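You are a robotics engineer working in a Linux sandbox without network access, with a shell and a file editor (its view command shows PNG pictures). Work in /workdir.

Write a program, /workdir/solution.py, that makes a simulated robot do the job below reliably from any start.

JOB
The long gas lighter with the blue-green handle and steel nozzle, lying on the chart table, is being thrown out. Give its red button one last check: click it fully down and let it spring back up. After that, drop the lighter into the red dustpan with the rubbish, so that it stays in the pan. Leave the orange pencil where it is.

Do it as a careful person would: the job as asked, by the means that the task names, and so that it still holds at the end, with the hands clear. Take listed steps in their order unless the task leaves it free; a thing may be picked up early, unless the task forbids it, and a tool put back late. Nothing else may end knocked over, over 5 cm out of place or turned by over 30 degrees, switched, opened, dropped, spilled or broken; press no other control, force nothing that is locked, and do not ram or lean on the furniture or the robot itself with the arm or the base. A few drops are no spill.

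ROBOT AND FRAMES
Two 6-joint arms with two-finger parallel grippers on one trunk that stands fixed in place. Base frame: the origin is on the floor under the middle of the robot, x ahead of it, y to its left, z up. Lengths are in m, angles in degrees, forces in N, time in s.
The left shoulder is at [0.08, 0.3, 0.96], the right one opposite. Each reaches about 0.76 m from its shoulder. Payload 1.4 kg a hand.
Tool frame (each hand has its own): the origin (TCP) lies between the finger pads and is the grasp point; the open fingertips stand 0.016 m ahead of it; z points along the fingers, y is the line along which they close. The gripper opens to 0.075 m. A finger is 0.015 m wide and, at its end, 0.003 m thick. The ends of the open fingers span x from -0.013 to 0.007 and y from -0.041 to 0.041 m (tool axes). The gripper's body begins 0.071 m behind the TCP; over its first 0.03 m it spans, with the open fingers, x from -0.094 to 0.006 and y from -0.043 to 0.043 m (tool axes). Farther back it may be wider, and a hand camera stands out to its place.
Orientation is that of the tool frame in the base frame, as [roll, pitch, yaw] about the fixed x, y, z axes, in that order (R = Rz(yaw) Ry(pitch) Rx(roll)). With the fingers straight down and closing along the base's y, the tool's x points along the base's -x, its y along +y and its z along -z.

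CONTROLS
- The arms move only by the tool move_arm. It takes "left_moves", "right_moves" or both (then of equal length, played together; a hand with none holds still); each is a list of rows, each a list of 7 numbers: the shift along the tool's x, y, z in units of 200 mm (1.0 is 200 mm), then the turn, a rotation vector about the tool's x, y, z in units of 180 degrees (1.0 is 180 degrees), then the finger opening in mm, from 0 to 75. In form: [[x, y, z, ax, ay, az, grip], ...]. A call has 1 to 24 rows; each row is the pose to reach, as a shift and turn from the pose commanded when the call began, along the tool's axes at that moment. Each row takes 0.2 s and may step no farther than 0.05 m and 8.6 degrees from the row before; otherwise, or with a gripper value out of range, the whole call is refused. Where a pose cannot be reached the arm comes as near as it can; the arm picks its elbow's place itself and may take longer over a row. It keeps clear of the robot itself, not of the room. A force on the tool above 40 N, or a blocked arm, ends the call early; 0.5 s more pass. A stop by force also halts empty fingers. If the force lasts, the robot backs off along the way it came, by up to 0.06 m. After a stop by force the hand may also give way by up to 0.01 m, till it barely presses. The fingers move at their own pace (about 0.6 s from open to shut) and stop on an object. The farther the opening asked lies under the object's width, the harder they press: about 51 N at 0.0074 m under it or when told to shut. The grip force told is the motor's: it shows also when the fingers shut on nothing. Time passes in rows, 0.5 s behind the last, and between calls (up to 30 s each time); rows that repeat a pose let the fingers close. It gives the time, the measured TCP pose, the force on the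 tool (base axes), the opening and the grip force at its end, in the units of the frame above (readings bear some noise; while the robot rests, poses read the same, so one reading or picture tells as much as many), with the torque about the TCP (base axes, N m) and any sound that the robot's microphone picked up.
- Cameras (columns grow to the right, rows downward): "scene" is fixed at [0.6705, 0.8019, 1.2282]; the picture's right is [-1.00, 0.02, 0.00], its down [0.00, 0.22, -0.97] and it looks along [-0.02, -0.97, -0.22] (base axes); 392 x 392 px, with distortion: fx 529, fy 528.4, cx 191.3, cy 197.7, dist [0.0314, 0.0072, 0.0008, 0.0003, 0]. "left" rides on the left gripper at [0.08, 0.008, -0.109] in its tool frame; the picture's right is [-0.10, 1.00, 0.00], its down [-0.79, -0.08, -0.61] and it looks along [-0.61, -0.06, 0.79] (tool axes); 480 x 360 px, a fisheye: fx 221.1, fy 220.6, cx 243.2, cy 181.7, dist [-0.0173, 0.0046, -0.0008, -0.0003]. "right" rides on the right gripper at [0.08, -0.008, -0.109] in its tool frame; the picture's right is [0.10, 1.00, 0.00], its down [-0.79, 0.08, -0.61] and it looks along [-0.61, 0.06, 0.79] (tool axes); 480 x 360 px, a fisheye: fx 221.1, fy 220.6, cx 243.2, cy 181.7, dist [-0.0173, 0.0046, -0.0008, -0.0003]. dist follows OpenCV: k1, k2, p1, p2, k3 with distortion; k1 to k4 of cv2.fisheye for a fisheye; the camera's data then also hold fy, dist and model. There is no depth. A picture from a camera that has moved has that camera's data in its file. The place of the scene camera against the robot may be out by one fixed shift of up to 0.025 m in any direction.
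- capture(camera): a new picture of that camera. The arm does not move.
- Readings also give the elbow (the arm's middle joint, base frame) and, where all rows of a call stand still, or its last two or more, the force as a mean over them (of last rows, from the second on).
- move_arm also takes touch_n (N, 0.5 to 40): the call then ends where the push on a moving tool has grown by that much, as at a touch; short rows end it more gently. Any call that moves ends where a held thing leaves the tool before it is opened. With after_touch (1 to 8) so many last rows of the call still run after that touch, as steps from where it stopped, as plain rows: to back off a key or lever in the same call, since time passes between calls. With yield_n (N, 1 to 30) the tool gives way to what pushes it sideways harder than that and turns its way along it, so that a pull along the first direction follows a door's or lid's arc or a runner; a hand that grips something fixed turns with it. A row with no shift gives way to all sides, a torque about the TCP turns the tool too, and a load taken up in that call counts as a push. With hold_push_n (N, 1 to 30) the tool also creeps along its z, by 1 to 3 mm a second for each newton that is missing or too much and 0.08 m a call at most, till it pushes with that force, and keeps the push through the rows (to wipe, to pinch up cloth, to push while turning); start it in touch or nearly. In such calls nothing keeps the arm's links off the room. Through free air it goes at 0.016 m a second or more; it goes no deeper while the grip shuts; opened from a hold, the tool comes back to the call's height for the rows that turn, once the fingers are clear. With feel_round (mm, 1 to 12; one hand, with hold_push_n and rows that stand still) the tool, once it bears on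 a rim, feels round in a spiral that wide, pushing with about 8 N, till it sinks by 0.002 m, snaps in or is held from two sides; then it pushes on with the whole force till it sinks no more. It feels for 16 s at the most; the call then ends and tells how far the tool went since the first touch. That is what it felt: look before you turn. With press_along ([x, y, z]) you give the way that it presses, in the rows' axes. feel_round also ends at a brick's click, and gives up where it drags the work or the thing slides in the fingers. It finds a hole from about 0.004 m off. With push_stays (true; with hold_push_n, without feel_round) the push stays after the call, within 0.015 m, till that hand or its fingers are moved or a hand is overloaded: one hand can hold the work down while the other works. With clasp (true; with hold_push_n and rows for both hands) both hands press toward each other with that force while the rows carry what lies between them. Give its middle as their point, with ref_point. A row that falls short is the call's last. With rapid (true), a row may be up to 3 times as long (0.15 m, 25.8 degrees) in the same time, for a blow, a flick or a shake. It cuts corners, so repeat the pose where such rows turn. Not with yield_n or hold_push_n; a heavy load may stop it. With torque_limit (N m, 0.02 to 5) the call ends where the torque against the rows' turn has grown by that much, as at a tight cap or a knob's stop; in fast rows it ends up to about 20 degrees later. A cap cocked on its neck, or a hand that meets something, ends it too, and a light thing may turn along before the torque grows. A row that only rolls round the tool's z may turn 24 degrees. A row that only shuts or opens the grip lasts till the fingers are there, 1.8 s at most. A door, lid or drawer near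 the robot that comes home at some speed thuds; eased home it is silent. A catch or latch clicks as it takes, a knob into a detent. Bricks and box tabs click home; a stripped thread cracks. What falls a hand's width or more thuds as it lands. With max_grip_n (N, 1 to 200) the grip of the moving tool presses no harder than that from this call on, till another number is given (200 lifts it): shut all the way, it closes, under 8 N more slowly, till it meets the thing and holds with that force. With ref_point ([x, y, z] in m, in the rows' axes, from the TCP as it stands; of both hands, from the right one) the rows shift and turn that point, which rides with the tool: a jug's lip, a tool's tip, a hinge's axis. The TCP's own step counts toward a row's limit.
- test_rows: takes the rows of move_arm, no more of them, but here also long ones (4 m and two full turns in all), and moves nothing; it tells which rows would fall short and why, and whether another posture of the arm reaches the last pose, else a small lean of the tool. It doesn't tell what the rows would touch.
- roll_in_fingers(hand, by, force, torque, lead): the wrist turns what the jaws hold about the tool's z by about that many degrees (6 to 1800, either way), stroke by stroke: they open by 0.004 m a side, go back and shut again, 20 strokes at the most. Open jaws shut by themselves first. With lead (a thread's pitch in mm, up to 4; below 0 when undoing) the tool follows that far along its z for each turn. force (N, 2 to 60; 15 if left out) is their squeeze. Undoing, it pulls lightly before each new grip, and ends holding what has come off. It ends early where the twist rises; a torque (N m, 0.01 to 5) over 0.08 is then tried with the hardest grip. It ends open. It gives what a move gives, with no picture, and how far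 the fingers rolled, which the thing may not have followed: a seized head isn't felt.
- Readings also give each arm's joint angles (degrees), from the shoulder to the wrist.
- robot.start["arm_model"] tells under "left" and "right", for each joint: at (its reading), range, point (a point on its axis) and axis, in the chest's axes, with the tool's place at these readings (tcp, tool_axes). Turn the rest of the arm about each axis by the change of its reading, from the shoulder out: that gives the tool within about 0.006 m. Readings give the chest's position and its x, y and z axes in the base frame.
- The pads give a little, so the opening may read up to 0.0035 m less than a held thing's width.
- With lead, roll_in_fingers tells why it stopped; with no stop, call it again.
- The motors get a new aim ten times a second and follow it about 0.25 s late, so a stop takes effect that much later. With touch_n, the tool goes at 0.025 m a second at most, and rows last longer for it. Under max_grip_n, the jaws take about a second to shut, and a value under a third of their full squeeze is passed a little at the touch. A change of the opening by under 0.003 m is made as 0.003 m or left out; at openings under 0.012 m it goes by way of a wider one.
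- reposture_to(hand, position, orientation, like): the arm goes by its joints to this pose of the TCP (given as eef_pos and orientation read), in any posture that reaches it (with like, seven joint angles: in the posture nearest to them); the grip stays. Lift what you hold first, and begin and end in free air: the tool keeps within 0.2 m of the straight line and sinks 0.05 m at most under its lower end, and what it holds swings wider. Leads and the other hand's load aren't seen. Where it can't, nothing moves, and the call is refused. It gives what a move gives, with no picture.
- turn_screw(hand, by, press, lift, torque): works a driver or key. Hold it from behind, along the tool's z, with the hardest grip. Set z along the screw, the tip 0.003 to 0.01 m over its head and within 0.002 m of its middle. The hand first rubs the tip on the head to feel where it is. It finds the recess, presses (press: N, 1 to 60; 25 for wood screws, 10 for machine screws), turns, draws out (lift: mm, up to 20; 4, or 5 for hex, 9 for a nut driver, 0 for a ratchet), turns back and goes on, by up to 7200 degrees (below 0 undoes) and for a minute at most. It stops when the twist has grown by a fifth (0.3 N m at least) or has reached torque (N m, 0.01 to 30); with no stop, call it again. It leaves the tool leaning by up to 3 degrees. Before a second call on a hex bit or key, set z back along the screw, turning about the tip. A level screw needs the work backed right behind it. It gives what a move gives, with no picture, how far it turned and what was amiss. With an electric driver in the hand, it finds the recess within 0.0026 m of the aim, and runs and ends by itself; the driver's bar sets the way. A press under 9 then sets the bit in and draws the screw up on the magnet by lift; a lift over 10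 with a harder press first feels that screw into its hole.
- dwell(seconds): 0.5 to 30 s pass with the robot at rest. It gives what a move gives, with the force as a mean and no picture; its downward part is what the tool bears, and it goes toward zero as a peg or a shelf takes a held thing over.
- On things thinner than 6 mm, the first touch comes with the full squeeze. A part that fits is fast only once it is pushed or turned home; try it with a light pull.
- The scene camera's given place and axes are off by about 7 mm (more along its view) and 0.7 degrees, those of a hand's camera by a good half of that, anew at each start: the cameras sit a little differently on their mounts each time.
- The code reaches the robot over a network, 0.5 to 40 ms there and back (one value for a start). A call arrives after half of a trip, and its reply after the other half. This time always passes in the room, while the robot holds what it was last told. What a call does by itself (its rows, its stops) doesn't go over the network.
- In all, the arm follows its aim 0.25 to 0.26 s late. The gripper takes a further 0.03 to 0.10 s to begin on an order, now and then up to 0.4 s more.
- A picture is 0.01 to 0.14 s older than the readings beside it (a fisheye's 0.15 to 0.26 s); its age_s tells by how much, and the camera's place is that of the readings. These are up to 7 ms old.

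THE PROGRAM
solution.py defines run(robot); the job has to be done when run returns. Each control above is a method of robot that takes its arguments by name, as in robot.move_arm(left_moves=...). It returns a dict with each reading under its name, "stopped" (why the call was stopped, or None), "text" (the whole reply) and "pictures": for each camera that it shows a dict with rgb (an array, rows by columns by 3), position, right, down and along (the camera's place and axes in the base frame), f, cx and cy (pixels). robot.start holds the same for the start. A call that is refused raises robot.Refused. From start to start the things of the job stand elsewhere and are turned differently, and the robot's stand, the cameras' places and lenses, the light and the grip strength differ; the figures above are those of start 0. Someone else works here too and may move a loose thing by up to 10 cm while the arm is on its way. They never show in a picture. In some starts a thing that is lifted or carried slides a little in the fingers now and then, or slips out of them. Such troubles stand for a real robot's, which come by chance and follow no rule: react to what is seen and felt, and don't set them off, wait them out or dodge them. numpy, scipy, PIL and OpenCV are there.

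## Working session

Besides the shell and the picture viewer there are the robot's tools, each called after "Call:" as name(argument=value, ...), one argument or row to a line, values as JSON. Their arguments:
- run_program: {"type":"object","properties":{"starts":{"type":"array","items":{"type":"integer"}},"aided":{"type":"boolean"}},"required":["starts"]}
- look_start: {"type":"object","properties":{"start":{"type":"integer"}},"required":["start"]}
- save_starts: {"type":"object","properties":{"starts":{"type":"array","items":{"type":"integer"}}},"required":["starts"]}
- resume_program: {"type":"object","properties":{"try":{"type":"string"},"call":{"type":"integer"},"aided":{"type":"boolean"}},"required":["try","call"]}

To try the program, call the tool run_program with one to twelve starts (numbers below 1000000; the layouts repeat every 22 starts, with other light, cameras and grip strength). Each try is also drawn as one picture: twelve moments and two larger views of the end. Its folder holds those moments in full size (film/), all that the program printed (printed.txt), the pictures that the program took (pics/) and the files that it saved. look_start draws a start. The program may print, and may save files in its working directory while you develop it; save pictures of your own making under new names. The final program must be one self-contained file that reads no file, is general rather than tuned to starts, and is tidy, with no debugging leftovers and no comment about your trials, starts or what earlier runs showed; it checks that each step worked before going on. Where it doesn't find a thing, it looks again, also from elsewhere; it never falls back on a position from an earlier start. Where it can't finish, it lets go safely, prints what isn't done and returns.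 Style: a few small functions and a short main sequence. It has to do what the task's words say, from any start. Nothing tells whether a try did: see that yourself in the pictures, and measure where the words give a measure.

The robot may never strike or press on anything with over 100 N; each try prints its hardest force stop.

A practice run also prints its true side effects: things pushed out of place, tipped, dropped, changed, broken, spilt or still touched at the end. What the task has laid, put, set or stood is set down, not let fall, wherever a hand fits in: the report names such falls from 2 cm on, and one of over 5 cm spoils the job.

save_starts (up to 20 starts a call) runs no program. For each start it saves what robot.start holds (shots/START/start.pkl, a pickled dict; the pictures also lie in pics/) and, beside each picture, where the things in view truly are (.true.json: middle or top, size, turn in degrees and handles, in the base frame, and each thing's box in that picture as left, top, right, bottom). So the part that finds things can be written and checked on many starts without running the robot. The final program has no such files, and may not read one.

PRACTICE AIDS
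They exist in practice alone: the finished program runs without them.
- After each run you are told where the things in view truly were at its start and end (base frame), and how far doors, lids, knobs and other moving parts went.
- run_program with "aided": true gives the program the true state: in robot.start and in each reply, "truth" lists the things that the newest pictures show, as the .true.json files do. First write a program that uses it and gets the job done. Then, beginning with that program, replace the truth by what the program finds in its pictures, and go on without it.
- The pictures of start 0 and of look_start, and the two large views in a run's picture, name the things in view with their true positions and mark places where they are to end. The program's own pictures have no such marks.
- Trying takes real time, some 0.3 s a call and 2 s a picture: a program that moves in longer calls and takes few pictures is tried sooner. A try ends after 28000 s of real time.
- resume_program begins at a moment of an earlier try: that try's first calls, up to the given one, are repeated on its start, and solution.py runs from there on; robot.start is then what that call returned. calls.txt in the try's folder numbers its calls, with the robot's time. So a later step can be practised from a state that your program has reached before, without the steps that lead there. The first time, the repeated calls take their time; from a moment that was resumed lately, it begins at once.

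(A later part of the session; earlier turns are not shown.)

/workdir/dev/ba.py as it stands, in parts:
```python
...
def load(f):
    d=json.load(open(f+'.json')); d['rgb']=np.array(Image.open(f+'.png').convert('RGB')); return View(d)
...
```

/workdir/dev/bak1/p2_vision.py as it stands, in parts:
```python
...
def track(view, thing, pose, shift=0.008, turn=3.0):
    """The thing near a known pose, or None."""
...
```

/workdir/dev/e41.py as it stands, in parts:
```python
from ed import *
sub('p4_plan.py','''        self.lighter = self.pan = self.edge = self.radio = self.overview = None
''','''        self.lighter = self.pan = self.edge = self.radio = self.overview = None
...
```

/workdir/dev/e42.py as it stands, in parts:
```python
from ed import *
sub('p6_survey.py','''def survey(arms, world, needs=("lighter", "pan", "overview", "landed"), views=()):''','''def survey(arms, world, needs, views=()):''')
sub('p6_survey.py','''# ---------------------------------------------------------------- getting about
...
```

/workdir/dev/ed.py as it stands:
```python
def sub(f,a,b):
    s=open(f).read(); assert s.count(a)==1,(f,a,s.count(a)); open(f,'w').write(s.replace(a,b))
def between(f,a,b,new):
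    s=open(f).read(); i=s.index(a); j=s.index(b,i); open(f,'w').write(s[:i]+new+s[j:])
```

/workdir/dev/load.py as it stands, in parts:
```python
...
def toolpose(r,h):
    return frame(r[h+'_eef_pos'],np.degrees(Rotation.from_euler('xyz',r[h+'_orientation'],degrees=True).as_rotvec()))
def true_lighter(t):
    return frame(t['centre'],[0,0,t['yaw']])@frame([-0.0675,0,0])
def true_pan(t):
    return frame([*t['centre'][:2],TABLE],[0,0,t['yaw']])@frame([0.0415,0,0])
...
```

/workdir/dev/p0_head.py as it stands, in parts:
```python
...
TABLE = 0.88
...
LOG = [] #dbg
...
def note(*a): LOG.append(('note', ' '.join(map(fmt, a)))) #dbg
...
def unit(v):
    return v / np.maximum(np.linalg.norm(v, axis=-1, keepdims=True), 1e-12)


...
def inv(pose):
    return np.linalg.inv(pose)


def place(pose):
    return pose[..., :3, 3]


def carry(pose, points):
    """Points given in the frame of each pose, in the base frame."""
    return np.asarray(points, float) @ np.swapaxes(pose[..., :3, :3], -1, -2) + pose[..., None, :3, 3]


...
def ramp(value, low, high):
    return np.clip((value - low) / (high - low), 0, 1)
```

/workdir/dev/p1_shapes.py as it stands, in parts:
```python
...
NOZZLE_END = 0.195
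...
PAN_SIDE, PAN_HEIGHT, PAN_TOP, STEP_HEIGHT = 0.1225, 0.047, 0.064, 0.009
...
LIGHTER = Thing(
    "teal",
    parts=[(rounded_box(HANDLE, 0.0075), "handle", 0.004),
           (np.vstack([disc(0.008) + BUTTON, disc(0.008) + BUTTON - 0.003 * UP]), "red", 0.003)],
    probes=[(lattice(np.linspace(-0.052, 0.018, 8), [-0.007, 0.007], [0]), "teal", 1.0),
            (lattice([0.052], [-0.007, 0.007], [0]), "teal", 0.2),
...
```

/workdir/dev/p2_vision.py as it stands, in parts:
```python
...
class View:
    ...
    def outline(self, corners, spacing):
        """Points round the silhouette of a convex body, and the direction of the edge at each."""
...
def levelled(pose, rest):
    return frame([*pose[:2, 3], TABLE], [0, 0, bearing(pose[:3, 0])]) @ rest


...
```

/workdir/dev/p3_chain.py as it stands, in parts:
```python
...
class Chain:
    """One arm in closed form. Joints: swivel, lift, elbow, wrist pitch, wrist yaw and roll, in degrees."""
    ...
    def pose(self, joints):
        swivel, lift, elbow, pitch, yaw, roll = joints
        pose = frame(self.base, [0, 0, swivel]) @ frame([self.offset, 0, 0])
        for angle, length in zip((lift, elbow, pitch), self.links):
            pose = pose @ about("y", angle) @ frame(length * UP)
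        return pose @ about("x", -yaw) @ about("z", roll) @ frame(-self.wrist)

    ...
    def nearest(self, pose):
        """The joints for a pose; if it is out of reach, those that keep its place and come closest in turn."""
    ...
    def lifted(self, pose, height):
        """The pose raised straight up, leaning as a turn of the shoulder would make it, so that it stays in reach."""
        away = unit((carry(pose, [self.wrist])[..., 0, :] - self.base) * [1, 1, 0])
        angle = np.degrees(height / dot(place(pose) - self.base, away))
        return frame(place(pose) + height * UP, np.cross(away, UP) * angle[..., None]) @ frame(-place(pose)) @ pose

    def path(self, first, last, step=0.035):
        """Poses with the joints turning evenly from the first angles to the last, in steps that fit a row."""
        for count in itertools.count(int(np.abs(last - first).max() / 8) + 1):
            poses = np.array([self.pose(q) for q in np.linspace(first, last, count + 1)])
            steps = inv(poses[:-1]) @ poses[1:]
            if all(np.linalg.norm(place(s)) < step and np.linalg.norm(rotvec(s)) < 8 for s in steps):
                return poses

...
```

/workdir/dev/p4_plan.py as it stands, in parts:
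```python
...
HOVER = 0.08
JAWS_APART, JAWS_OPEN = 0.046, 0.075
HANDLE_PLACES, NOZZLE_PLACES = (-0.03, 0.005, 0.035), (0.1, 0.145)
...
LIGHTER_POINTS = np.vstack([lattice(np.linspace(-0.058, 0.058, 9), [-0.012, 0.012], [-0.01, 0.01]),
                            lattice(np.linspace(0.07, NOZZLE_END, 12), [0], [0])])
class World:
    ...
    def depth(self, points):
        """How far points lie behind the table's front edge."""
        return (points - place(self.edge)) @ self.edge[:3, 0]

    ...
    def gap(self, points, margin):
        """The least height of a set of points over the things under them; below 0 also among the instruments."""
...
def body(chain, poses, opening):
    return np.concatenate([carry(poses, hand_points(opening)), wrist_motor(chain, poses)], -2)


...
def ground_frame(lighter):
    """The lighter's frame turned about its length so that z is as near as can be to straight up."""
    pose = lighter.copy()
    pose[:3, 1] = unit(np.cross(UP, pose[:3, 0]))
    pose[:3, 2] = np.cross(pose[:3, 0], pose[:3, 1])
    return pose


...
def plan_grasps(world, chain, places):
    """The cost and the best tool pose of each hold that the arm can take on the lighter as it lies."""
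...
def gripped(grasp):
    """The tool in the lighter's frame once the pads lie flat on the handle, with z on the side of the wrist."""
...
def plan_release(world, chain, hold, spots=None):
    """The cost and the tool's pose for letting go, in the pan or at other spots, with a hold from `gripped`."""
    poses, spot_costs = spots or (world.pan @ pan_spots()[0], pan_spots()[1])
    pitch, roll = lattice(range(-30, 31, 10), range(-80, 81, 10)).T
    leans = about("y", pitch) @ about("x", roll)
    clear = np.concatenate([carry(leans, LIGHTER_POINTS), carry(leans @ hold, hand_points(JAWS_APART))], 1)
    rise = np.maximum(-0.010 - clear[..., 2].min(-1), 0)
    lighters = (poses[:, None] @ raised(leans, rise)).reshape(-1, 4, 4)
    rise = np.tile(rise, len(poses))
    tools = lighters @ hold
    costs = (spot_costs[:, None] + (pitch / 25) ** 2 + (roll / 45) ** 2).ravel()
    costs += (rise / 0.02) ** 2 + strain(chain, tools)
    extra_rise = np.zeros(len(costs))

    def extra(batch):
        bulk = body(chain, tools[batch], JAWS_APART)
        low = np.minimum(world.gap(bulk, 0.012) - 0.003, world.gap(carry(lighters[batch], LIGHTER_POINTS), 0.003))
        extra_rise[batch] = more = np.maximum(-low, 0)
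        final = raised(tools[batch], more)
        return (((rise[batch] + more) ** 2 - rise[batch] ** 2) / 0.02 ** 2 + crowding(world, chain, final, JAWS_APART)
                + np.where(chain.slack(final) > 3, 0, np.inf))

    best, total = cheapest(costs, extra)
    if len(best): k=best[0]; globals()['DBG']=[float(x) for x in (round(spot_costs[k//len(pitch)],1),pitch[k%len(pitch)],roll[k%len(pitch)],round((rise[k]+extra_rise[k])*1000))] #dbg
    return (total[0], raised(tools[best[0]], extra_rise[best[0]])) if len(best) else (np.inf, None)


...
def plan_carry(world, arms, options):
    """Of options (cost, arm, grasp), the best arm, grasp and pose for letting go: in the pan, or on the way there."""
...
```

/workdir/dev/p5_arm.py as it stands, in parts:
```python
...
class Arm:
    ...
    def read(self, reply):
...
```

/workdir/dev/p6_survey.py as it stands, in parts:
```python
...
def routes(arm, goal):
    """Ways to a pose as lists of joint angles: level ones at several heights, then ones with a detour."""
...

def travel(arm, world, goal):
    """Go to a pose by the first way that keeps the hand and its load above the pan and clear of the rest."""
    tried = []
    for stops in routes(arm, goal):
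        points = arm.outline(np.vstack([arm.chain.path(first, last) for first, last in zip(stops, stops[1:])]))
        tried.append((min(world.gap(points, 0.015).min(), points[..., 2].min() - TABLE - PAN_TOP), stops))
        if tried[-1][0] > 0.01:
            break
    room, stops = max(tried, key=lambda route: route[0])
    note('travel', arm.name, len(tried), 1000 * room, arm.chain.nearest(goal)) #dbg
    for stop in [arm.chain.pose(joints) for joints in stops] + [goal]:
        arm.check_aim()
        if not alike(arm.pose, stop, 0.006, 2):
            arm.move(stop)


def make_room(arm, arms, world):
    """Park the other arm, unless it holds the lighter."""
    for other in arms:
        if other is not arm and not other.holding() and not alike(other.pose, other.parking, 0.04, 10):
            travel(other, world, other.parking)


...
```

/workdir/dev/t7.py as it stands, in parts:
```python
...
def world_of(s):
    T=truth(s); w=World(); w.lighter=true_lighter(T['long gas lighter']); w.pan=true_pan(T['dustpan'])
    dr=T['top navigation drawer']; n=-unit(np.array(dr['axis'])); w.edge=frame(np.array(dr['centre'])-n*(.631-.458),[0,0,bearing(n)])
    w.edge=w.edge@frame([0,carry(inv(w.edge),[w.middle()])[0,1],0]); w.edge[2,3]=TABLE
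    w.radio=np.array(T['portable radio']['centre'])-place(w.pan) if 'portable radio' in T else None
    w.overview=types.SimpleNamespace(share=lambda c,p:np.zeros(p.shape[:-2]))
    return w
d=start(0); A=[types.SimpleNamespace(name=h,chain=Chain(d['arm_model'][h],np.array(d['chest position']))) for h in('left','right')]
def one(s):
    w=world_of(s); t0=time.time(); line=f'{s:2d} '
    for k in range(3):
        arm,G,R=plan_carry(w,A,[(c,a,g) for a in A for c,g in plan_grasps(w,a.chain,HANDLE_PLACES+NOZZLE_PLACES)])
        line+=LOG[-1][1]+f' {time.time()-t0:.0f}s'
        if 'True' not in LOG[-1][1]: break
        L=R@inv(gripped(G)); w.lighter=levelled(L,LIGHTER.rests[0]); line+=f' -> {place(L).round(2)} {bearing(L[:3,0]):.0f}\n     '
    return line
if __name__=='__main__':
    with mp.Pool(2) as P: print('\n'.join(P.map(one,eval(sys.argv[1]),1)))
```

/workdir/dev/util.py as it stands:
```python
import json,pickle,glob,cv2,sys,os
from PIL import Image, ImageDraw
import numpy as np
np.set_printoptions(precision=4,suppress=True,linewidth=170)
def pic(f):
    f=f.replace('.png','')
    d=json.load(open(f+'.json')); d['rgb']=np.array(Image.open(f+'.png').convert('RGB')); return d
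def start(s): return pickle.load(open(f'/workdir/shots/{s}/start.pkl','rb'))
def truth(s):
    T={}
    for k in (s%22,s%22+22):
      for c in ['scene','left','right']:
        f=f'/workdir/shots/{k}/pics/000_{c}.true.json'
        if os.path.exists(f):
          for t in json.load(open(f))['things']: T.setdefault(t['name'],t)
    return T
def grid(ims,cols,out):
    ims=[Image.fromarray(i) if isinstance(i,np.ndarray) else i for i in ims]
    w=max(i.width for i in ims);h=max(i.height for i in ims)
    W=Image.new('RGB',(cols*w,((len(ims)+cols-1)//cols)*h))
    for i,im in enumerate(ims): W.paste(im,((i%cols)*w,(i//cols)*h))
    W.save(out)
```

View /workdir/runs/020_start123/film.png

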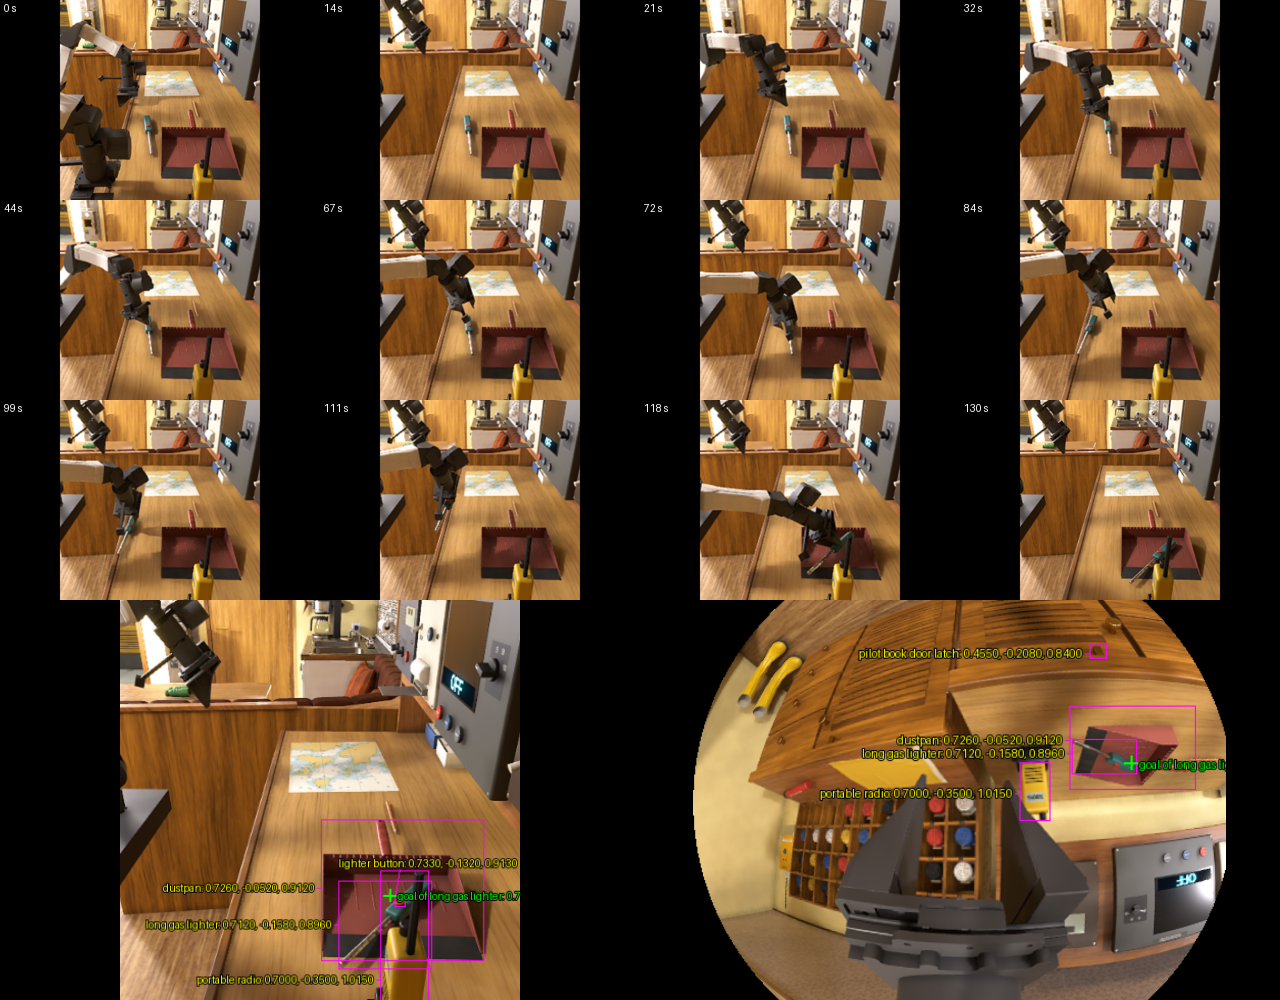

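```bash
cd /workdir/dev; cat > fin.py <<'EOF'
exec(open('load.py').read())
import pickle,re
for d in sorted(sum([glob.glob(f'../runs/{a}*') for a in sys.argv[1:]],[])):
    if not os.path.exists(d+'/log.pkl'): continue
    L=pickle.load(open(d+'/log.pkl','rb')); T={}; plan=None; notes=[e[1] for e in L if e[0]=='note']; prev=None; before=None
    for e in L:
        if e[0]=='read':
            T.update({t['name']:t for t in e[2].get('truth',[])})
        if e[0]=='note' and e[1].startswith('pan '): plan=prev
        if e[0]=='note' and e[1].startswith('in pan'): prev=e[1]
    if not plan: continue
    v=np.array(re.findall(r'-?\d+\.\d*',plan),float).reshape(2,3)
    P=true_pan(T['dustpan']); l=true_lighter(T['long gas lighter'])
    q=1000*carry(inv(P)@l,[[-.06,0,0],[0.068,0,0],[.195,0,0]])[:,:2]
    c=[n for n in notes if n.startswith('CARRY')][-1].split('rise ')[1].split(')')[0]
    print(d[8:].ljust(13),'plan',v[:,1].round(),'true',q[1].round(),'err',(q[1]-v[:,1]).round(),'butt',q[0].round(),'tip',q[2].round(),c)
EOF
python fin.py 011 013 018 020; python - <<'EOF'
import pickle
L=pickle.load(open('/workdir/runs/020_start123/log.pkl','rb'))
for e in L:
    if e[0]=='read' and 70<e[2]['time']<90:
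        t=[t for t in e[2].get('truth',[]) if t['name'].startswith('long')]
        print(e[2]['time'],e[2]['right_eef_pos'],e[2]['right_orientation'],e[2]['right_gripper_width'],t and (t[0]['centre'],t[0]['yaw'],t[0]['tilt']),e[2].get('heard'))
EOF
```

```text
011_start10   plan [40. -0.] true [27. -9.] err [-13.  -9.] butt [-73.  71.] tip [126. -89.] (2.00 0.00 -40.00 15.00
011_start16   plan [39.  9.] true [44. 11.] err [4. 2.] butt [-42. -84.] tip [129. 106.] (1.40 -10.00 10.00 12.00
011_start17   plan [39. 19.] true [34. 13.] err [-6. -7.] butt [-55. -79.] tip [122. 104.] (3.00 10.00 -40.00 29.00
011_start20   plan [49. -1.] true [54. 11.] err [ 5. 12.] butt [-67. -31.] tip [174.  52.] (1.50 -10.00 50.00 15.00
013_start0    plan [39. -1.] true [19. 17.] err [-20.  18.] butt [-60. -84.] tip [ 97. 117.] (0.80 -10.00 50.00 15.00
013_start1    plan [39. -1.] true [15.  7.] err [-24.   8.] butt [-67. -91.] tip [ 97. 105.] (0.80 -10.00 50.00 16.00
013_start18   plan [19.  1.] true [18. -5.] err [-2. -5.] butt [-42. 108.] tip [  77. -117.] (2.30 10.00 20.00 29.00
013_start19   plan [40.  0.] true [36. -1.] err [-4. -1.] butt [-50.  94.] tip [121. -96.] (0.80 0.00 0.00 0.00
013_start21   plan [39.  1.] true [44. -0.] err [ 5. -1.] butt [-42.  95.] tip [129. -95.] (0.80 -10.00 0.00 10.00
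013_start4    plan [ 33. -16.] true [38. -1.] err [ 5. 15.] butt [-57. -86.] tip [132.  84.] (2.00 -30.00 20.00 31.00
018_start112  plan [39.  1.] true [50. -6.] err [11. -7.] butt [-36.  89.] tip [ 135. -101.] (0.80 -10.00 -10.00 12.00
018_start113  plan [39. -1.] true [34. 10.] err [-5. 10.] butt [-49. -87.] tip [118. 105.] (0.80 -10.00 30.00 15.00
018_start115  plan [ 0. -0.] true [ 9. -5.] err [ 9. -5.] butt [ 69. 108.] tip [ -50. -117.] (6.40 0.00 40.00 16.00
018_start116  plan [39. -9.] true [45. -4.] err [6. 5.] butt [-47.  85.] tip [137. -93.] (2.00 10.00 30.00 29.00
018_start117  plan [40. 10.] true [38. 12.] err [-2.  2.] butt [-57. -73.] tip [132.  97.] (2.00 0.00 20.00 8.00
018_start118  plan [18.  3.] true [30.  9.] err [13.  5.] butt [-62.  98.] tip [122. -79.] (2.30 20.00 70.00 62.00
018_start119  plan [39. -1.] true [34. 17.] err [-5. 18.] butt [-56. -73.] tip [124. 107.] (0.80 -10.00 70.00 32.00
018_start121  plan [39. -1.] true [39.  5.] err [-0.  6.] butt [-45. -91.] tip [122. 101.] (0.80 -10.00 30.00 15.00
020_start120  plan [40. -0.] true [ 25. -13.] err [-15. -13.] butt [-72.  71.] tip [121. -97.] (2.00 0.00 -40.00 14.00
020_start122  plan [39.  1.] true [44. 16.] err [ 5. 15.] butt [-43. 109.] tip [130. -77.] (0.80 -10.00 10.00 12.00
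020_start123  plan [ 50. -20.] true [ 65. -14.] err [15.  6.] butt [-35.  66.] tip [164. -94.] (4.20 0.00 40.00 14.00
020_start124  plan [ 33. -16.] true [65. -4.] err [32. 12.] butt [-32. -88.] tip [161.  79.] (2.00 -30.00 10.00 29.00
020_start125  plan [40. 10.] true [32. 15.] err [-8.  5.] butt [-55. -78.] tip [119. 108.] (1.40 0.00 30.00 13.00
020_start126  plan [50. 10.] true [52. 10.] err [2. 0.] butt [-33. -85.] tip [137. 105.] (2.10 0.00 0.00 0.00
020_start127  plan [39.  9.] true [32. -1.] err [ -7. -10.] butt [-54. -96.] tip [117.  94.] (2.00 10.00 -40.00 29.00
020_start130  plan [39. -1.] true [31. 23.] err [-9. 24.] butt [-57. -70.] tip [117. 116.] (0.80 -10.00 60.00 15.00
020_start140  plan [20. -0.] true [ 39. -10.] err [ 19. -10.] butt [ -43. -108.] tip [121.  88.] (2.30 0.00 -50.00 59.00
70.6 [0.5551, 0.0289, 0.9344] [-159.8, 35.1, -70.8] 0.0459 ([0.558, 0.0, 0.892], -82.0, 0) None
71.7 [0.5542, 0.0276, 0.9087] [-162.6, 34.8, -72.4] 0.0459 ([0.558, 0.0, 0.892], -82.0, 0) None
72.4 [0.5548, 0.028, 0.9075] [-162.3, 35.0, -72.3] 0.0459 ([0.558, 0.0, 0.892], -82.0, 0) None
73.3 [0.5543, 0.0293, 0.9157] [-161.8, 35.4, -71.8] 0.0459 ([0.558, 0.0, 0.892], -82.0, 0) None
74.4 [0.5546, 0.0286, 0.9154] [-161.9, 35.4, -71.9] 0.0459 ([0.558, 0.0, 0.892], -82.0, 0) None
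75.4 [0.5547, 0.0295, 0.9014] [-163.3, 35.0, -72.5] 0.0459 ([0.558, 0.0, 0.892], -82.0, 0) None
76.6 [0.5564, 0.0316, 0.9036] [-162.9, 35.7, -71.9] 0.0274 ([0.559, 0.002, 0.895], -82.0, 16) None
78.0 [0.5549, 0.0293, 0.9377] [-159.6, 35.8, -70.1] 0.0274 ([0.558, 0.0, 0.929], -82.0, 18) None
79.0 [0.555, 0.0293, 0.9381] [-159.6, 35.8, -70.1] 0.0274 ([0.558, 0.0, 0.929], -82.0, 18) None
81.3 [0.555, 0.0274, 1.0035] [-152.0, 36.6, -65.8] 0.0 ([0.473, -0.005, 0.895], -96.0, 14) None
82.5 [0.5552, 0.0279, 1.0054] [-151.8, 36.6, -65.7] 0.0 ([0.473, -0.005, 0.895], -96.0, 14) None
84.2 [0.5549, 0.0281, 1.0054] [-151.8, 36.6, -65.6] 0.0456 ([0.473, -0.005, 0.895], -96.0, 14) None
86.8 [0.372, -0.1446, 1.1249] [-179.9, 33.0, -153.6] 0.0456 ([0.473, -0.005, 0.895], -96.0, 14) None
88.0 [0.3715, -0.1461, 1.1236] [-180.0, 32.8, -153.8] 0.0748 ([0.473, -0.005, 0.895], -96.0, 14) None
89.0 [0.3715, -0.1461, 1.1236] [-180.0, 32.8, -153.8] 0.0748 ([0.473, -0.005, 0.895], -96.0, 14) None
```

```bash
cd /workdir/dev; cat > slips.py <<'EOF'
exec(open('load.py').read())
import pickle,re
for d in sorted(sum([glob.glob(f'../runs/{a}*') for a in sys.argv[1:]],[])):
    if not os.path.exists(d+'/log.pkl'): continue
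    L=pickle.load(open(d+'/log.pkl','rb')); R=[e for e in L if e[0]=='read']; t0=None
    for k,(a,b) in enumerate(zip(R,R[1:])):
        h=b[1]; wa,wb=a[2][h+'_gripper_width'],b[2][h+'_gripper_width']
        if wa>0.04 and 0.005<wb<0.036: t0=b[2]['time']
        if 0.005<wa<0.036 and wb<0.005:
            g=lambda e:[(t['centre'],t['yaw'],t['tilt']) for t in e[2].get('truth',[]) if t['name'].startswith('long')]
            after=next((g(e) for e in R[k+2:] if g(e)),None)
            P=toolpose(b[2],h)
            print(d[8:].ljust(13),h,f"t+{a[2]['time']-t0:.1f}..{b[2]['time']-t0:.1f}",'z',a[2][h+'_eef_pos'][2],b[2][h+'_eef_pos'][2],'toolz',P[:3,2].round(2),g(a),'->',after)
EOF
python slips.py 00 01 02
```

```text
009_start11   right t+2.3..4.2 z 0.9373 1.0138 toolz [ 0.2   0.41 -0.89] [([0.467, 0.002, 0.928], 93.0, 4)] -> [([0.523, -0.03, 0.894], 41.0, 90)]
009_start2    left t+1.1..2.2 z 0.9395 0.9393 toolz [ 0.28 -0.29 -0.92] [([0.538, 0.143, 0.901], 104.0, 4)] -> [([0.538, 0.142, 0.892], 104.0, 0)]
011_start16   left t+0.0..2.1 z 0.9062 0.9418 toolz [ 0.59 -0.33 -0.74] [([0.601, 0.165, 0.892], 152.0, 0)] -> [([0.589, 0.137, 0.892], 170.0, 0)]
013_start18   right t+0.0..2.0 z 0.8987 0.9352 toolz [ 0.04  0.62 -0.78] [([0.479, -0.052, 0.892], -90.0, 0)] -> [([0.461, -0.056, 0.892], -101.0, 0)]
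013_start4    left t+2.3..34.0 z 0.9332 1.0032 toolz [ 0.31  0.01 -0.95] [([0.563, 0.237, 0.926], 101.0, 9)] -> [([0.599, 0.231, 0.894], 57.0, 90)]
016_start1    left t+3.4..4.1 z 1.0011 1.0052 toolz [ 0.32  0.06 -0.95] [([0.441, 0.14, 0.959], -89.0, 7)] -> [([0.472, 0.152, 0.894], -68.0, 90)]
017_start19   right t+0.0..2.0 z 0.9057 0.9456 toolz [ 0.05  0.53 -0.85] [([0.42, 0.014, 0.892], -89.0, 0)] -> [([0.407, 0.02, 0.892], -100.0, 0)]
017_start19   right t+1.3..2.3 z 0.941 0.9421 toolz [ 0.66  0.16 -0.73] [([0.44, 0.118, 0.901], 175.0, 128)] -> [([0.44, 0.133, 0.898], 174.0, 132)]
017_start19   right t+2.3..4.2 z 0.9538 1.0092 toolz [ 0.7   0.2  -0.68] [([0.439, 0.131, 0.935], 173.0, 129)] -> [([0.443, 0.131, 0.894], 155.0, 90)]
018_start116  right t+0.0..1.9 z 0.898 0.9346 toolz [ 0.05  0.62 -0.78] [([0.443, 0.065, 0.892], -94.0, 0)] -> [([0.442, 0.063, 0.892], -94.0, 0)]
018_start117  right t+0.0..1.3 z 0.8971 0.9375 toolz [ 0.19  0.61 -0.77] [([0.428, -0.08, 0.892], -106.0, 0)] -> [([0.42, -0.082, 0.892], -109.0, 0)]
020_start122  right t+0.0..1.9 z 0.9092 0.9433 toolz [ 0.21  0.62 -0.75] [([0.463, 0.079, 0.894], -94.0, 7)] -> [([0.475, 0.081, 0.892], -100.0, 0)]
020_start123  right t+2.4..4.7 z 0.9381 1.0035 toolz [ 0.21  0.67 -0.71] [([0.558, 0.0, 0.929], -82.0, 18)] -> [([0.473, -0.005, 0.895], -96.0, 14)]
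020_start125  left t+1.1..2.2 z 0.9371 0.9373 toolz [ 0.34 -0.38 -0.86] [([0.421, 0.256, 0.898], 127.0, 4)] -> [([0.423, 0.26, 0.892], 128.0, 0)]
```

```bash
cd /workdir/dev; grep -c . /dev/null; for d in ../runs/01[138]* ../runs/020*; do n=$(awk '$1=="travel" && $4<10' $d/notes.txt | awk '{printf "%s:%s/%s ",$2,$3,$4}'); [ -n "$n" ] && echo "$(basename $d) $n"; done; cat > clr.py <<'EOF'
exec(open('load.py').read())
import pickle
d0=start(0); C={h:Chain(d0['arm_model'][h],np.array(d0['chest position'])) for h in('left','right')}
for d in sorted(sum([glob.glob(f'../runs/{a}*') for a in sys.argv[1:]],[])):
    s=int(d.split('start')[1]); T=truth(s); dr=T['top navigation drawer']; n=-unit(np.array(dr['axis'])); e0=np.array(dr['centre'])-n*(.631-.458)
    radio=np.array(T['portable radio']['centre']); L=pickle.load(open(d+'/log.pkl','rb')); deep=(0,); rad=(9,); t=0
    for e in L:
        if e[0]=='read': t=e[2]['time']; w=e[2][e[1]+'_gripper_width']
        if e[0]=='cmd':
            ch=C[e[1]]; P=body(ch,ch.path(e[3],e[5]),round(w,2)).reshape(-1,3)
            hi=P[P[:,2]>TABLE+0.15]
            if len(hi): k=((hi-e0)@n).argmax(); deep=max(deep,(round(float((hi[k]-e0)@n),3),t,hi[k].round(2).tolist()))
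            lo=P[P[:,2]<TABLE+0.29]
            if len(lo): rad=min(rad,(round(float(np.linalg.norm((lo-radio)[:,:2],axis=1).min()),3),t))
    print(d[8:],'depth',deep,'radio',rad)
print({k:(v['centre'],v.get('size')) for k,v in truth(13).items() if 'knob' in k or 'button' in k or 'switch' in k or 'radio' in k})
EOF
python clr.py 011 013 018 020
```

```text
0
013_start18 right:12/-50.00 
013_start21 right:12/-50.00 right:12/-50.00 
018_start112 right:12/-50.00 right:12/-50.00 
018_start113 right:12/-50.00 
018_start116 right:12/-50.00 
018_start121 right:12/-50.00 
020_start123 right:12/-50.00 
020_start126 right:12/-50.00 
020_start140 left:12/-55.29 left:12/-50.00 
011_start10 depth (0.291, 53.9, [0.7, 0.31, 1.03]) radio (0.186, 9.8)
011_start16 depth (0.232, 62.4, [0.69, 0.17, 1.03]) radio (0.107, 178.0)
011_start17 depth (0.26, 64.5, [0.67, -0.06, 1.05]) radio (0.197, 10.3)
011_start20 depth (0.205, 69.6, [0.66, -0.08, 1.06]) radio (0.158, 7.6)
013_start0 depth (0.274, 66.7, [0.73, 0.21, 1.04]) radio (0.161, 7.3)
013_start1 depth (0.302, 65.3, [0.71, 0.13, 1.05]) radio (0.188, 9.8)
013_start18 depth (0.321, 122.4, [0.73, -0.14, 1.05]) radio (0.106, 111.9)
013_start19 depth (0.323, 78.4, [0.68, -0.2, 1.08]) radio (0.109, 82.1)
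013_start21 depth (0.323, 96.7, [0.68, -0.08, 1.09]) radio (0.061, 107.1)
013_start4 depth (0.196, 81.7, [0.65, 0.22, 1.05]) radio (0.157, 7.0)
018_start112 depth (0.293, 93.2, [0.7, -0.08, 1.04]) radio (0.093, 98.4)Traceback (most recent call last):
  File "/workdir/dev/clr.py", line 6, in <module>
    radio=np.array(T['portable radio']['centre']); L=pickle.load(open(d+'/log.pkl','rb')); deep=(0,); rad=(9,); t=0
                   ~^^^^^^^^^^^^^^^^^^
KeyError: 'portable radio'
```

```bash
cd /workdir/dev; cat > clr.py <<'EOF'
exec(open('load.py').read())
import pickle
d0=start(0); C={h:Chain(d0['arm_model'][h],np.array(d0['chest position'])) for h in('left','right')}
for d in sorted(sum([glob.glob(f'../runs/{a}*') for a in sys.argv[1:]],[])):
    s=int(d.split('start')[1]); T=dict(truth(s)); L=pickle.load(open(d+'/log.pkl','rb'))
    for e in L:
        if e[0]=='read': T.update({t['name']:t for t in e[2].get('truth',[])})
    dr=T['top navigation drawer']; n=-unit(np.array(dr['axis'])); e0=np.array(dr['centre'])-n*(.631-.458)
    radio=np.array(T['portable radio']['centre']); deep=(0,); rad=(9,); t=0; note_=''
    for e in L:
        if e[0]=='note': note_=e[1][:26]
        if e[0]=='read': t=e[2]['time']; w=e[2][e[1]+'_gripper_width']
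        if e[0]=='cmd':
            ch=C[e[1]]; P=body(ch,ch.path(e[3],e[5]),round(w,2)).reshape(-1,3)
            hi=P[P[:,2]>TABLE+0.15]
            if len(hi): k=((hi-e0)@n).argmax(); deep=max(deep,(round(float((hi[k]-e0)@n),3),t,hi[k].round(2).tolist()))
            lo=P[P[:,2]<TABLE+0.29]
            if len(lo): r=np.linalg.norm((lo-radio)[:,:2],axis=1); rad=min(rad,(round(float(r.min()),3),t,round(float(lo[r.argmin(),2]),2),note_))
    print(d[8:],'depth',deep,'radio',rad)
print({k:(v['centre'],v.get('size')) for k,v in T.items() if 'knob' in k or 'button' in k or 'switch' in k or 'radio' in k})
EOF
python clr.py 013 018 020
```

```text
013_start0 depth (0.274, 66.7, [0.73, 0.21, 1.04]) radio (0.161, 7.3, 1.05, 'calib left [3.6 1.5 2.2] [')
013_start1 depth (0.302, 65.3, [0.71, 0.13, 1.05]) radio (0.188, 9.8, 1.12, 'calib left [ 4.9 -3.3  4.6')
013_start18 depth (0.321, 122.4, [0.73, -0.14, 1.05]) radio (0.106, 111.9, 1.02, 'travel right 12 -50.00 [ 1')
013_start19 depth (0.323, 78.4, [0.68, -0.2, 1.08]) radio (0.109, 82.1, 1.02, 'settle 0 [ 0.4 -1.1  1.1] ')
013_start21 depth (0.323, 96.7, [0.68, -0.08, 1.09]) radio (0.061, 107.1, 1.16, 'travel right 1 56.54 [-20.')
013_start4 depth (0.196, 81.7, [0.65, 0.22, 1.05]) radio (0.157, 7.0, 1.06, 'calib left [-4.5 -0.8  1. ')
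018_start112 depth (0.293, 93.2, [0.7, -0.08, 1.04]) radio (0.093, 98.4, 1.16, 'travel right 1 49.43 [-20.')
018_start113 depth (0.338, 113.5, [0.5, -0.62, 1.06]) radio (0.142, 118.9, 1.1, 'settle 0 [-0.8  0.2 -1.4] ')
018_start115 depth (0.353, 100.2, [0.59, 0.55, 1.03]) radio (0.212, 95.4, 1.05, 'settle 0 [-1.7  0.1 -3.4] ')
018_start116 depth (0.328, 107.6, [0.74, -0.13, 1.03]) radio (0.055, 123.6, 1.08, 'travel right 1 41.22 [-20.')
018_start117 depth (0.312, 128.1, [0.67, -0.16, 1.06]) radio (0.112, 133.0, 1.12, 'travel right 1 29.27 [24.2')
018_start118 depth (0.284, 222.6, [0.74, 0.03, 1.09]) radio (0.158, 6.8, 1.05, 'calib left [-1.1 -1.4  9.2')
018_start119 depth (0.256, 85.0, [0.66, -0.01, 1.07]) radio (0.19, 75.7, 1.0, 'settle 1 [-1.2 -0.2 -4.3] ')
018_start121 depth (0.285, 132.5, [0.69, -0.13, 1.03]) radio (0.148, 134.2, 1.06, 'settle 0 [-0.1 -0.8 -1.1] ')
020_start120 depth (0.291, 53.2, [0.7, 0.31, 1.04]) radio (0.188, 9.6, 1.13, 'calib left [ 5.  -1.1  8.2')
020_start122 depth (0.286, 130.8, [0.64, -0.21, 1.08]) radio (0.088, 146.5, 1.14, 'travel right 1 55.12 [-20.')
020_start123 depth (0.268, 128.4, [0.73, -0.13, 1.03]) radio (0.13, 113.3, 1.02, 'travel right 1 23.65 [ 18.')
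020_start124 depth (0.166, 80.1, [0.62, -0.11, 1.04]) radio (0.159, 8.1, 1.05, 'calib left [  0.2  -0.2 -1')
020_start125 depth (0.299, 97.8, [0.66, 0.05, 1.04]) radio (0.139, 10.8, 1.12, 'calib left [-2.7 -1.6  5. ')
020_start126 depth (0.226, 152.8, [0.68, -0.25, 1.08]) radio (0.122, 158.6, 1.13, 'travel right 1 41.55 [-20.')
020_start127 depth (0.266, 78.9, [0.67, 0.02, 1.03]) radio (0.197, 10.4, 1.1, 'calib left [0.7 1.2 4.4] [')
020_start130 depth (0.225, 75.9, [0.68, 0.13, 1.03]) radio (0.159, 7.3, 1.05, 'calib left [ 1.4  0.2 -1.6')
020_start140 depth (0.257, 201.6, [0.71, 0.06, 1.1]) radio (0.158, 7.0, 1.05, 'calib left [ 3.7 -1.6  2.3')
{'portable radio': ([0.7, -0.35, 1.015], [0.058, 0.038, 0.24]), 'lighter button': ([0.709, -0.119, 0.913], None), 'plotter power button': ([0.843, 0.19, 1.15], None), 'plotter mark button': ([0.843, 0.115, 1.15], None), 'plotter clear button': ([0.843, 0.04, 1.15], None), 'print button': ([0.843, 0.36, 1.285], None), 'weather printer switch': ([0.835, 0.49, 1.284], None), 'radio talk button': ([0.843, 0.64, 1.195], None), 'echo sounder switch': ([0.835, -0.235, 1.199], None), 'anchor watch knob': ([0.839, -0.068, 1.28], None), 'shoal depth knob': ([0.839, -0.345, 1.195], None)}
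```

```bash
cd /workdir/dev; cp p6_survey.py /tmp/p6_old.py; cat > e43.py <<'EOF'
from ed import *
between('p6_survey.py','def travel(','    for stop in [arm.chain.pose','''def risk(arm, world, stops):
    """A cost for each step of a way at which the hand or its load is lower than the pan's top, or near anything."""
    points = arm.outline(np.vstack([arm.chain.path(first, last) for first, last in zip(stops, stops[1:])]))
    cost = sum(price * (world.gap(points, margin) < 0) for margin, price in ((0, 10), (0.015, 3), (0.04, 1)))
    return np.sum(cost + 10 * ramp(points[..., 2].min(-1) - TABLE - PAN_TOP, 0.01, -0.02))


def travel(arm, world, goal):
    """Go to a pose by the first way that is free of risk, or else by the safest."""
    tried = []
    for stops in routes(arm, goal):
        tried.append((risk(arm, world, stops) + len(tried) / 4, stops))
        if tried[-1][0] <= len(tried) / 4:
            break
    _, stops = min(tried, key=lambda route: route[0])
    note('travel', arm.name, len(tried), _, arm.chain.nearest(goal)) #dbg
''')
sub('p4_plan.py','''    clear = np.concatenate([carry(leans, LIGHTER_POINTS)''','''    leans[:, 0, 3] = np.where(pitch > 0, NOZZLE_END, -0.1) * (1 - leans[:, 0, 0])  # it will fall about its lower end
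    clear = np.concatenate([carry(leans, LIGHTER_POINTS)''')
EOF
python e43.py; cat > t40.py <<'EOF'
exec(open('t7.py').read().split("def one(s)")[0])
new_travel=travel
src=open('/tmp/p6_old.py').read(); exec(src[src.index('def travel('):src.index('def make_room')]); old_travel=travel
class Fake(Arm):
    def move(self,goal,step=0.035):
        q=self.chain.nearest(goal); self.track.append(self.outline(self.chain.path(self.joints,q))); self.aim=self.joints=q; self.pose=self.chain.pose(q)
def one(s):
    w=world_of(s); T=truth(s)
    if w.radio is None: return f'{s} no radio'
    arms=[Fake(types.SimpleNamespace(start=d),h) for h in('left','right')]
    radio=w.radio+place(w.pan)
    for k in range(3):
        arm,G,R=plan_carry(w,arms,[(c,a,g) for a in arms for c,g in plan_grasps(w,a.chain,HANDLE_PLACES+NOZZLE_PLACES)])
        if 'True' not in LOG[-1][1]: break
        w.lighter=levelled(R@inv(gripped(G)),LIGHTER.rests[0])
    line=f'{s:2d} {arm.name:5s} {LOG[-1][1].split("rise")[1][:26]}'
    for f in (old_travel,new_travel):
        line+=' |'
        for held,a,b in ((1,arm.chain.lifted(ground_frame(w.lighter)@G,0.04),arm.chain.lifted(R,HOVER)),(0,arm.chain.lifted(R,HOVER),arm.parking),(0,arm.parking,arm.chain.lifted(ground_frame(w.lighter)@G,HOVER))):
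            arm.opening,arm.width,arm.held=(0,0.027,gripped(G)) if held else (JAWS_APART,0.046,None)
            arm.aim=arm.joints=arm.chain.nearest(a); arm.pose=arm.chain.pose(arm.joints); arm.track=[]; t0=time.time(); f(arm,w,b)
            P=np.vstack(arm.track).reshape(-1,3); lo=P[P[:,2]<TABLE+.29]; hi=P[P[:,2]>TABLE+.15]
            line+=f" r{1000*np.linalg.norm((lo-radio)[:,:2],axis=1).min():3.0f} d{1000*w.depth(hi).max():3.0f} n{sum(map(len,arm.track)):2d}"+(f" h{1000*(np.vstack(arm.track)[...,2].min(-1).max()-TABLE):3.0f};" if held else ';')
    return line
if __name__=='__main__':
    with mp.Pool(2) as P: print('\n'.join(P.map(one,range(22),1)))
EOF
time python t40.py
```

```text
 0 left   (0.80 -10.00 50.00 15.00) | r290 d315 n18 h132; r338 d266 n20; r366 d102 n15; | r302 d266 n21 h112; r338 d266 n20; r366 d102 n15;
 1 left   (0.80 -10.00 40.00 15.00) | r270 d282 n16 h105; r263 d282 n22; r385 d108 n16; | r270 d282 n16 h105; r263 d282 n22; r385 d108 n16;
 2 right  (0.80 -10.00 -10.00 12.00 | r183 d395 n15 h102; r 81 d283 n18; r167 d159 n23; | r182 d395 n17 h125; r183 d283 n20; r167 d159 n23;
3 no radio
 4 right  (0.80 0.00 10.00 2.00) ti | r105 d182 n20 h103; r133 d194 n16; r186 d146 n21; | r105 d224 n26 h115; r133 d194 n16; r186 d146 n21;
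5 no radio
 6 right  (2.20 10.00 40.00 25.00)  | r119 d378 n18 h 97; r146 d314 n21; r178 d138 n22; | r119 d378 n18 h 97; r146 d314 n21; r178 d138 n22;
 7 right  (0.80 0.00 30.00 11.00) t | r139 d386 n16 h103; r 68 d333 n16; r159 d138 n16; | r139 d386 n16 h103; r147 d333 n19; r159 d138 n16;
 8 right  (0.80 -30.00 0.00 28.00)  | r 85 d360 n22 h103; r 90 d240 n17; r180 d120 n16; | r104 d360 n35 h188; r109 d240 n19; r180 d120 n16;
 9 left   (1.50 -10.00 60.00 28.00) | r154 d288 n32 h195; r219 d264 n24; r471 d181 n15; | r154 d288 n32 h195; r219 d264 n24; r471 d181 n15;
10 left   (2.00 0.00 -40.00 12.00)  | r246 d274 n28 h104; r277 d273 n21; r536 d278 n13; | r246 d331 n30 h128; r277 d273 n21; r536 d278 n13;
11 right  (0.80 -10.00 30.00 15.00) | r156 d378 n23 h103; r 75 d275 n20; r163 d151 n18; | r156 d378 n30 h111; r155 d275 n19; r163 d151 n18;
12 right  (0.80 0.00 10.00 3.00) ti | r137 d301 n18 h 96; r 77 d302 n16; r173 d162 n22; | r137 d301 n18 h 96; r137 d302 n16; r173 d162 n22;
13 right  (0.80 -10.00 40.00 15.00) | r 58 d355 n14 h109; r 83 d257 n17; r173 d120 n15; | r 68 d355 n24 h156; r143 d257 n20; r173 d120 n15;
14 left   (0.80 -30.00 0.00 28.00)  | r133 d242 n16 h103; r245 d178 n23; r482 d110 n16; | r133 d242 n16 h103; r245 d178 n23; r482 d110 n16;
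15 left   (1.40 0.00 30.00 11.00) t | r270 d298 n21 h125; r281 d291 n19; r447 d169 n11; | r270 d298 n21 h125; r281 d291 n19; r447 d169 n11;
16 right  (2.10 0.00 0.00 0.00) til | r158 d362 n16 h103; r117 d211 n14; r228 d126 n19; | r158 d362 n16 h103; r117 d211 n14; r228 d126 n19;
17 left   (2.00 10.00 -50.00 27.00) | r198 d279 n20 h127; r265 d275 n22; r482 d215 n13; | r198 d279 n20 h127; r265 d275 n22; r482 d215 n13;
18 right  (0.80 0.00 30.00 11.00) t | r 71 d298 n16 h103; r 78 d312 n20; r171 d158 n21; | r 71 d298 n16 h103; r 78 d312 n20; r171 d158 n21;
19 right  (0.80 0.00 10.00 3.00) ti | r128 d298 n15 h 96; r128 d299 n17; r140 d176 n21; | r128 d298 n15 h 96; r128 d299 n17; r140 d176 n21;
20 left   (0.80 -10.00 50.00 15.00) | r182 d256 n28 h165; r249 d215 n21; r503 d183 n13; | r182 d256 n28 h165; r249 d215 n21; r503 d183 n13;
21 right  (0.80 0.00 -10.00 3.00) t | r153 d411 n15 h102; r153 d321 n19; r128 d203 n24; | r153 d411 n20 h106; r153 d321 n19; r128 d203 n24;
real	1m3.489s
user	1m56.998s
sys	0m5.794s
```

```bash
cd /workdir/dev; cat > t41.py <<'EOF'
exec(open('t40.py').read().split("def one(s):\n    w=world_of(s); T")[0])
def one(s):
    w=world_of(s); T=truth(s)
    arms=[Fake(types.SimpleNamespace(start=d),h) for h in('left','right')]
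    for k in range(3):
        arm,G,R=plan_carry(w,arms,[(c,a,g) for a in arms for c,g in plan_grasps(w,a.chain,HANDLE_PLACES+NOZZLE_PLACES)])
        if 'True' not in LOG[-1][1]: break
        w.lighter=levelled(R@inv(gripped(G)),LIGHTER.rests[0])
    line=f'{s:2d} {arm.name:5s} {LOG[-1][1].split("rise")[1][:26]}'
    a,b=arm.chain.lifted(ground_frame(w.lighter)@G,0.04),arm.chain.lifted(R,HOVER)
    arm.opening,arm.width,arm.held=(0,0.027,gripped(G))
    arm.aim=arm.joints=arm.chain.nearest(a); arm.pose=arm.chain.pose(arm.joints); arm.track=[]; new_travel(arm,w,b)
    for P in arm.track+[arm.outline(R)[None]]:
        tip=P[-1,-1]; Q=P.reshape(-1,3); k=np.minimum(w.depth(Q)-.345,Q[:,2]-TABLE-.17).argmax()
        line+=f"\n      tip d{1000*w.depth(tip):.0f} h{1000*(tip[2]-TABLE):.0f}  worst d{1000*w.depth(Q[k]):.0f} h{1000*(Q[k,2]-TABLE):.0f} {'lighter' if k%P.shape[1]>=P.shape[1]-len(LIGHTER_POINTS) else 'hand'}"
    return line
if __name__=='__main__':
    with mp.Pool(2) as P: print('\n'.join(P.map(one,[2,3,5,6,7,8,11,13,16,21],1)))
EOF
python t41.py; python - <<'EOF'
import sys; sys.path.insert(0,'/workdir/dev')
from util import *
grid([cv2.resize(pic(f'/workdir/shots/{s}/pics/000_scene')['rgb'],None,fx=2,fy=2,interpolation=cv2.INTER_CUBIC) for s in (0,21)],2,'/tmp/a.png')
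EOF
```

```text
 2 right  (0.80 -10.00 -10.00 12.00
      tip d34 h168  worst d140 h241 hand
      tip d391 h228  worst d391 h228 lighter
      tip d395 h162  worst d391 h228 lighter
      tip d399 h60  worst d283 h152 hand
 3 right  (0.80 0.00 20.00 6.00) ti
      tip d273 h121  worst d273 h121 lighter
      tip d439 h143  worst d341 h144 lighter
      tip d440 h116  worst d341 h144 lighter
      tip d439 h20  worst d327 h143 hand
 5 left   (0.80 -30.00 0.00 28.00) 
      tip d138 h111  worst d283 h201 hand
      tip d303 h76  worst d281 h103 lighter
      tip d427 h276  worst d427 h276 lighter
      tip d433 h243  worst d427 h276 lighter
      tip d448 h139  worst d327 h151 hand
 6 right  (2.20 10.00 40.00 25.00) 
      tip d32 h95  worst d102 h246 hand
      tip d197 h97  worst d363 h195 lighter
      tip d194 h69  worst d363 h195 lighter
      tip d189 h5  worst d302 h152 hand
 7 right  (0.80 0.00 30.00 11.00) t
      tip d10 h89  worst d121 h246 hand
      tip d199 h100  worst d338 h152 lighter
      tip d199 h87  worst d386 h151 lighter
      tip d197 h25  worst d331 h145 hand
 8 right  (0.80 -30.00 0.00 28.00) 
      tip d69 h181  worst d131 h206 hand
      tip d200 h215  worst d205 h224 lighter
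      tip d338 h382  worst d338 h382 lighter
      tip d360 h240  worst d360 h240 lighter
      tip d372 h139  worst d372 h139 lighter
11 right  (0.80 -10.00 30.00 15.00)
      tip d60 h140  worst d154 h226 hand
      tip d194 h83  worst d202 h107 lighter
      tip d377 h182  worst d377 h182 lighter
      tip d378 h155  worst d377 h182 lighter
      tip d382 h62  worst d275 h118 hand
13 right  (0.80 -10.00 40.00 15.00)
      tip d65 h157  worst d132 h213 hand
      tip d162 h200  worst d162 h200 lighter
      tip d350 h248  worst d350 h248 lighter
      tip d355 h157  worst d355 h187 lighter
      tip d359 h63  worst d258 h108 hand
16 right  (2.10 0.00 0.00 0.00) til
      tip d60 h140  worst d134 h238 hand
      tip d362 h160  worst d362 h160 lighter
      tip d363 h127  worst d362 h160 lighter
      tip d364 h14  worst d220 h209 hand
21 right  (0.80 0.00 -10.00 3.00) t
      tip d247 h153  worst d249 h109 lighter
      tip d195 h139  worst d247 h153 lighter
      tip d411 h153  worst d411 h153 lighter
      tip d411 h120  worst d411 h153 lighter
      tip d412 h17  worst d318 h217 hand
```

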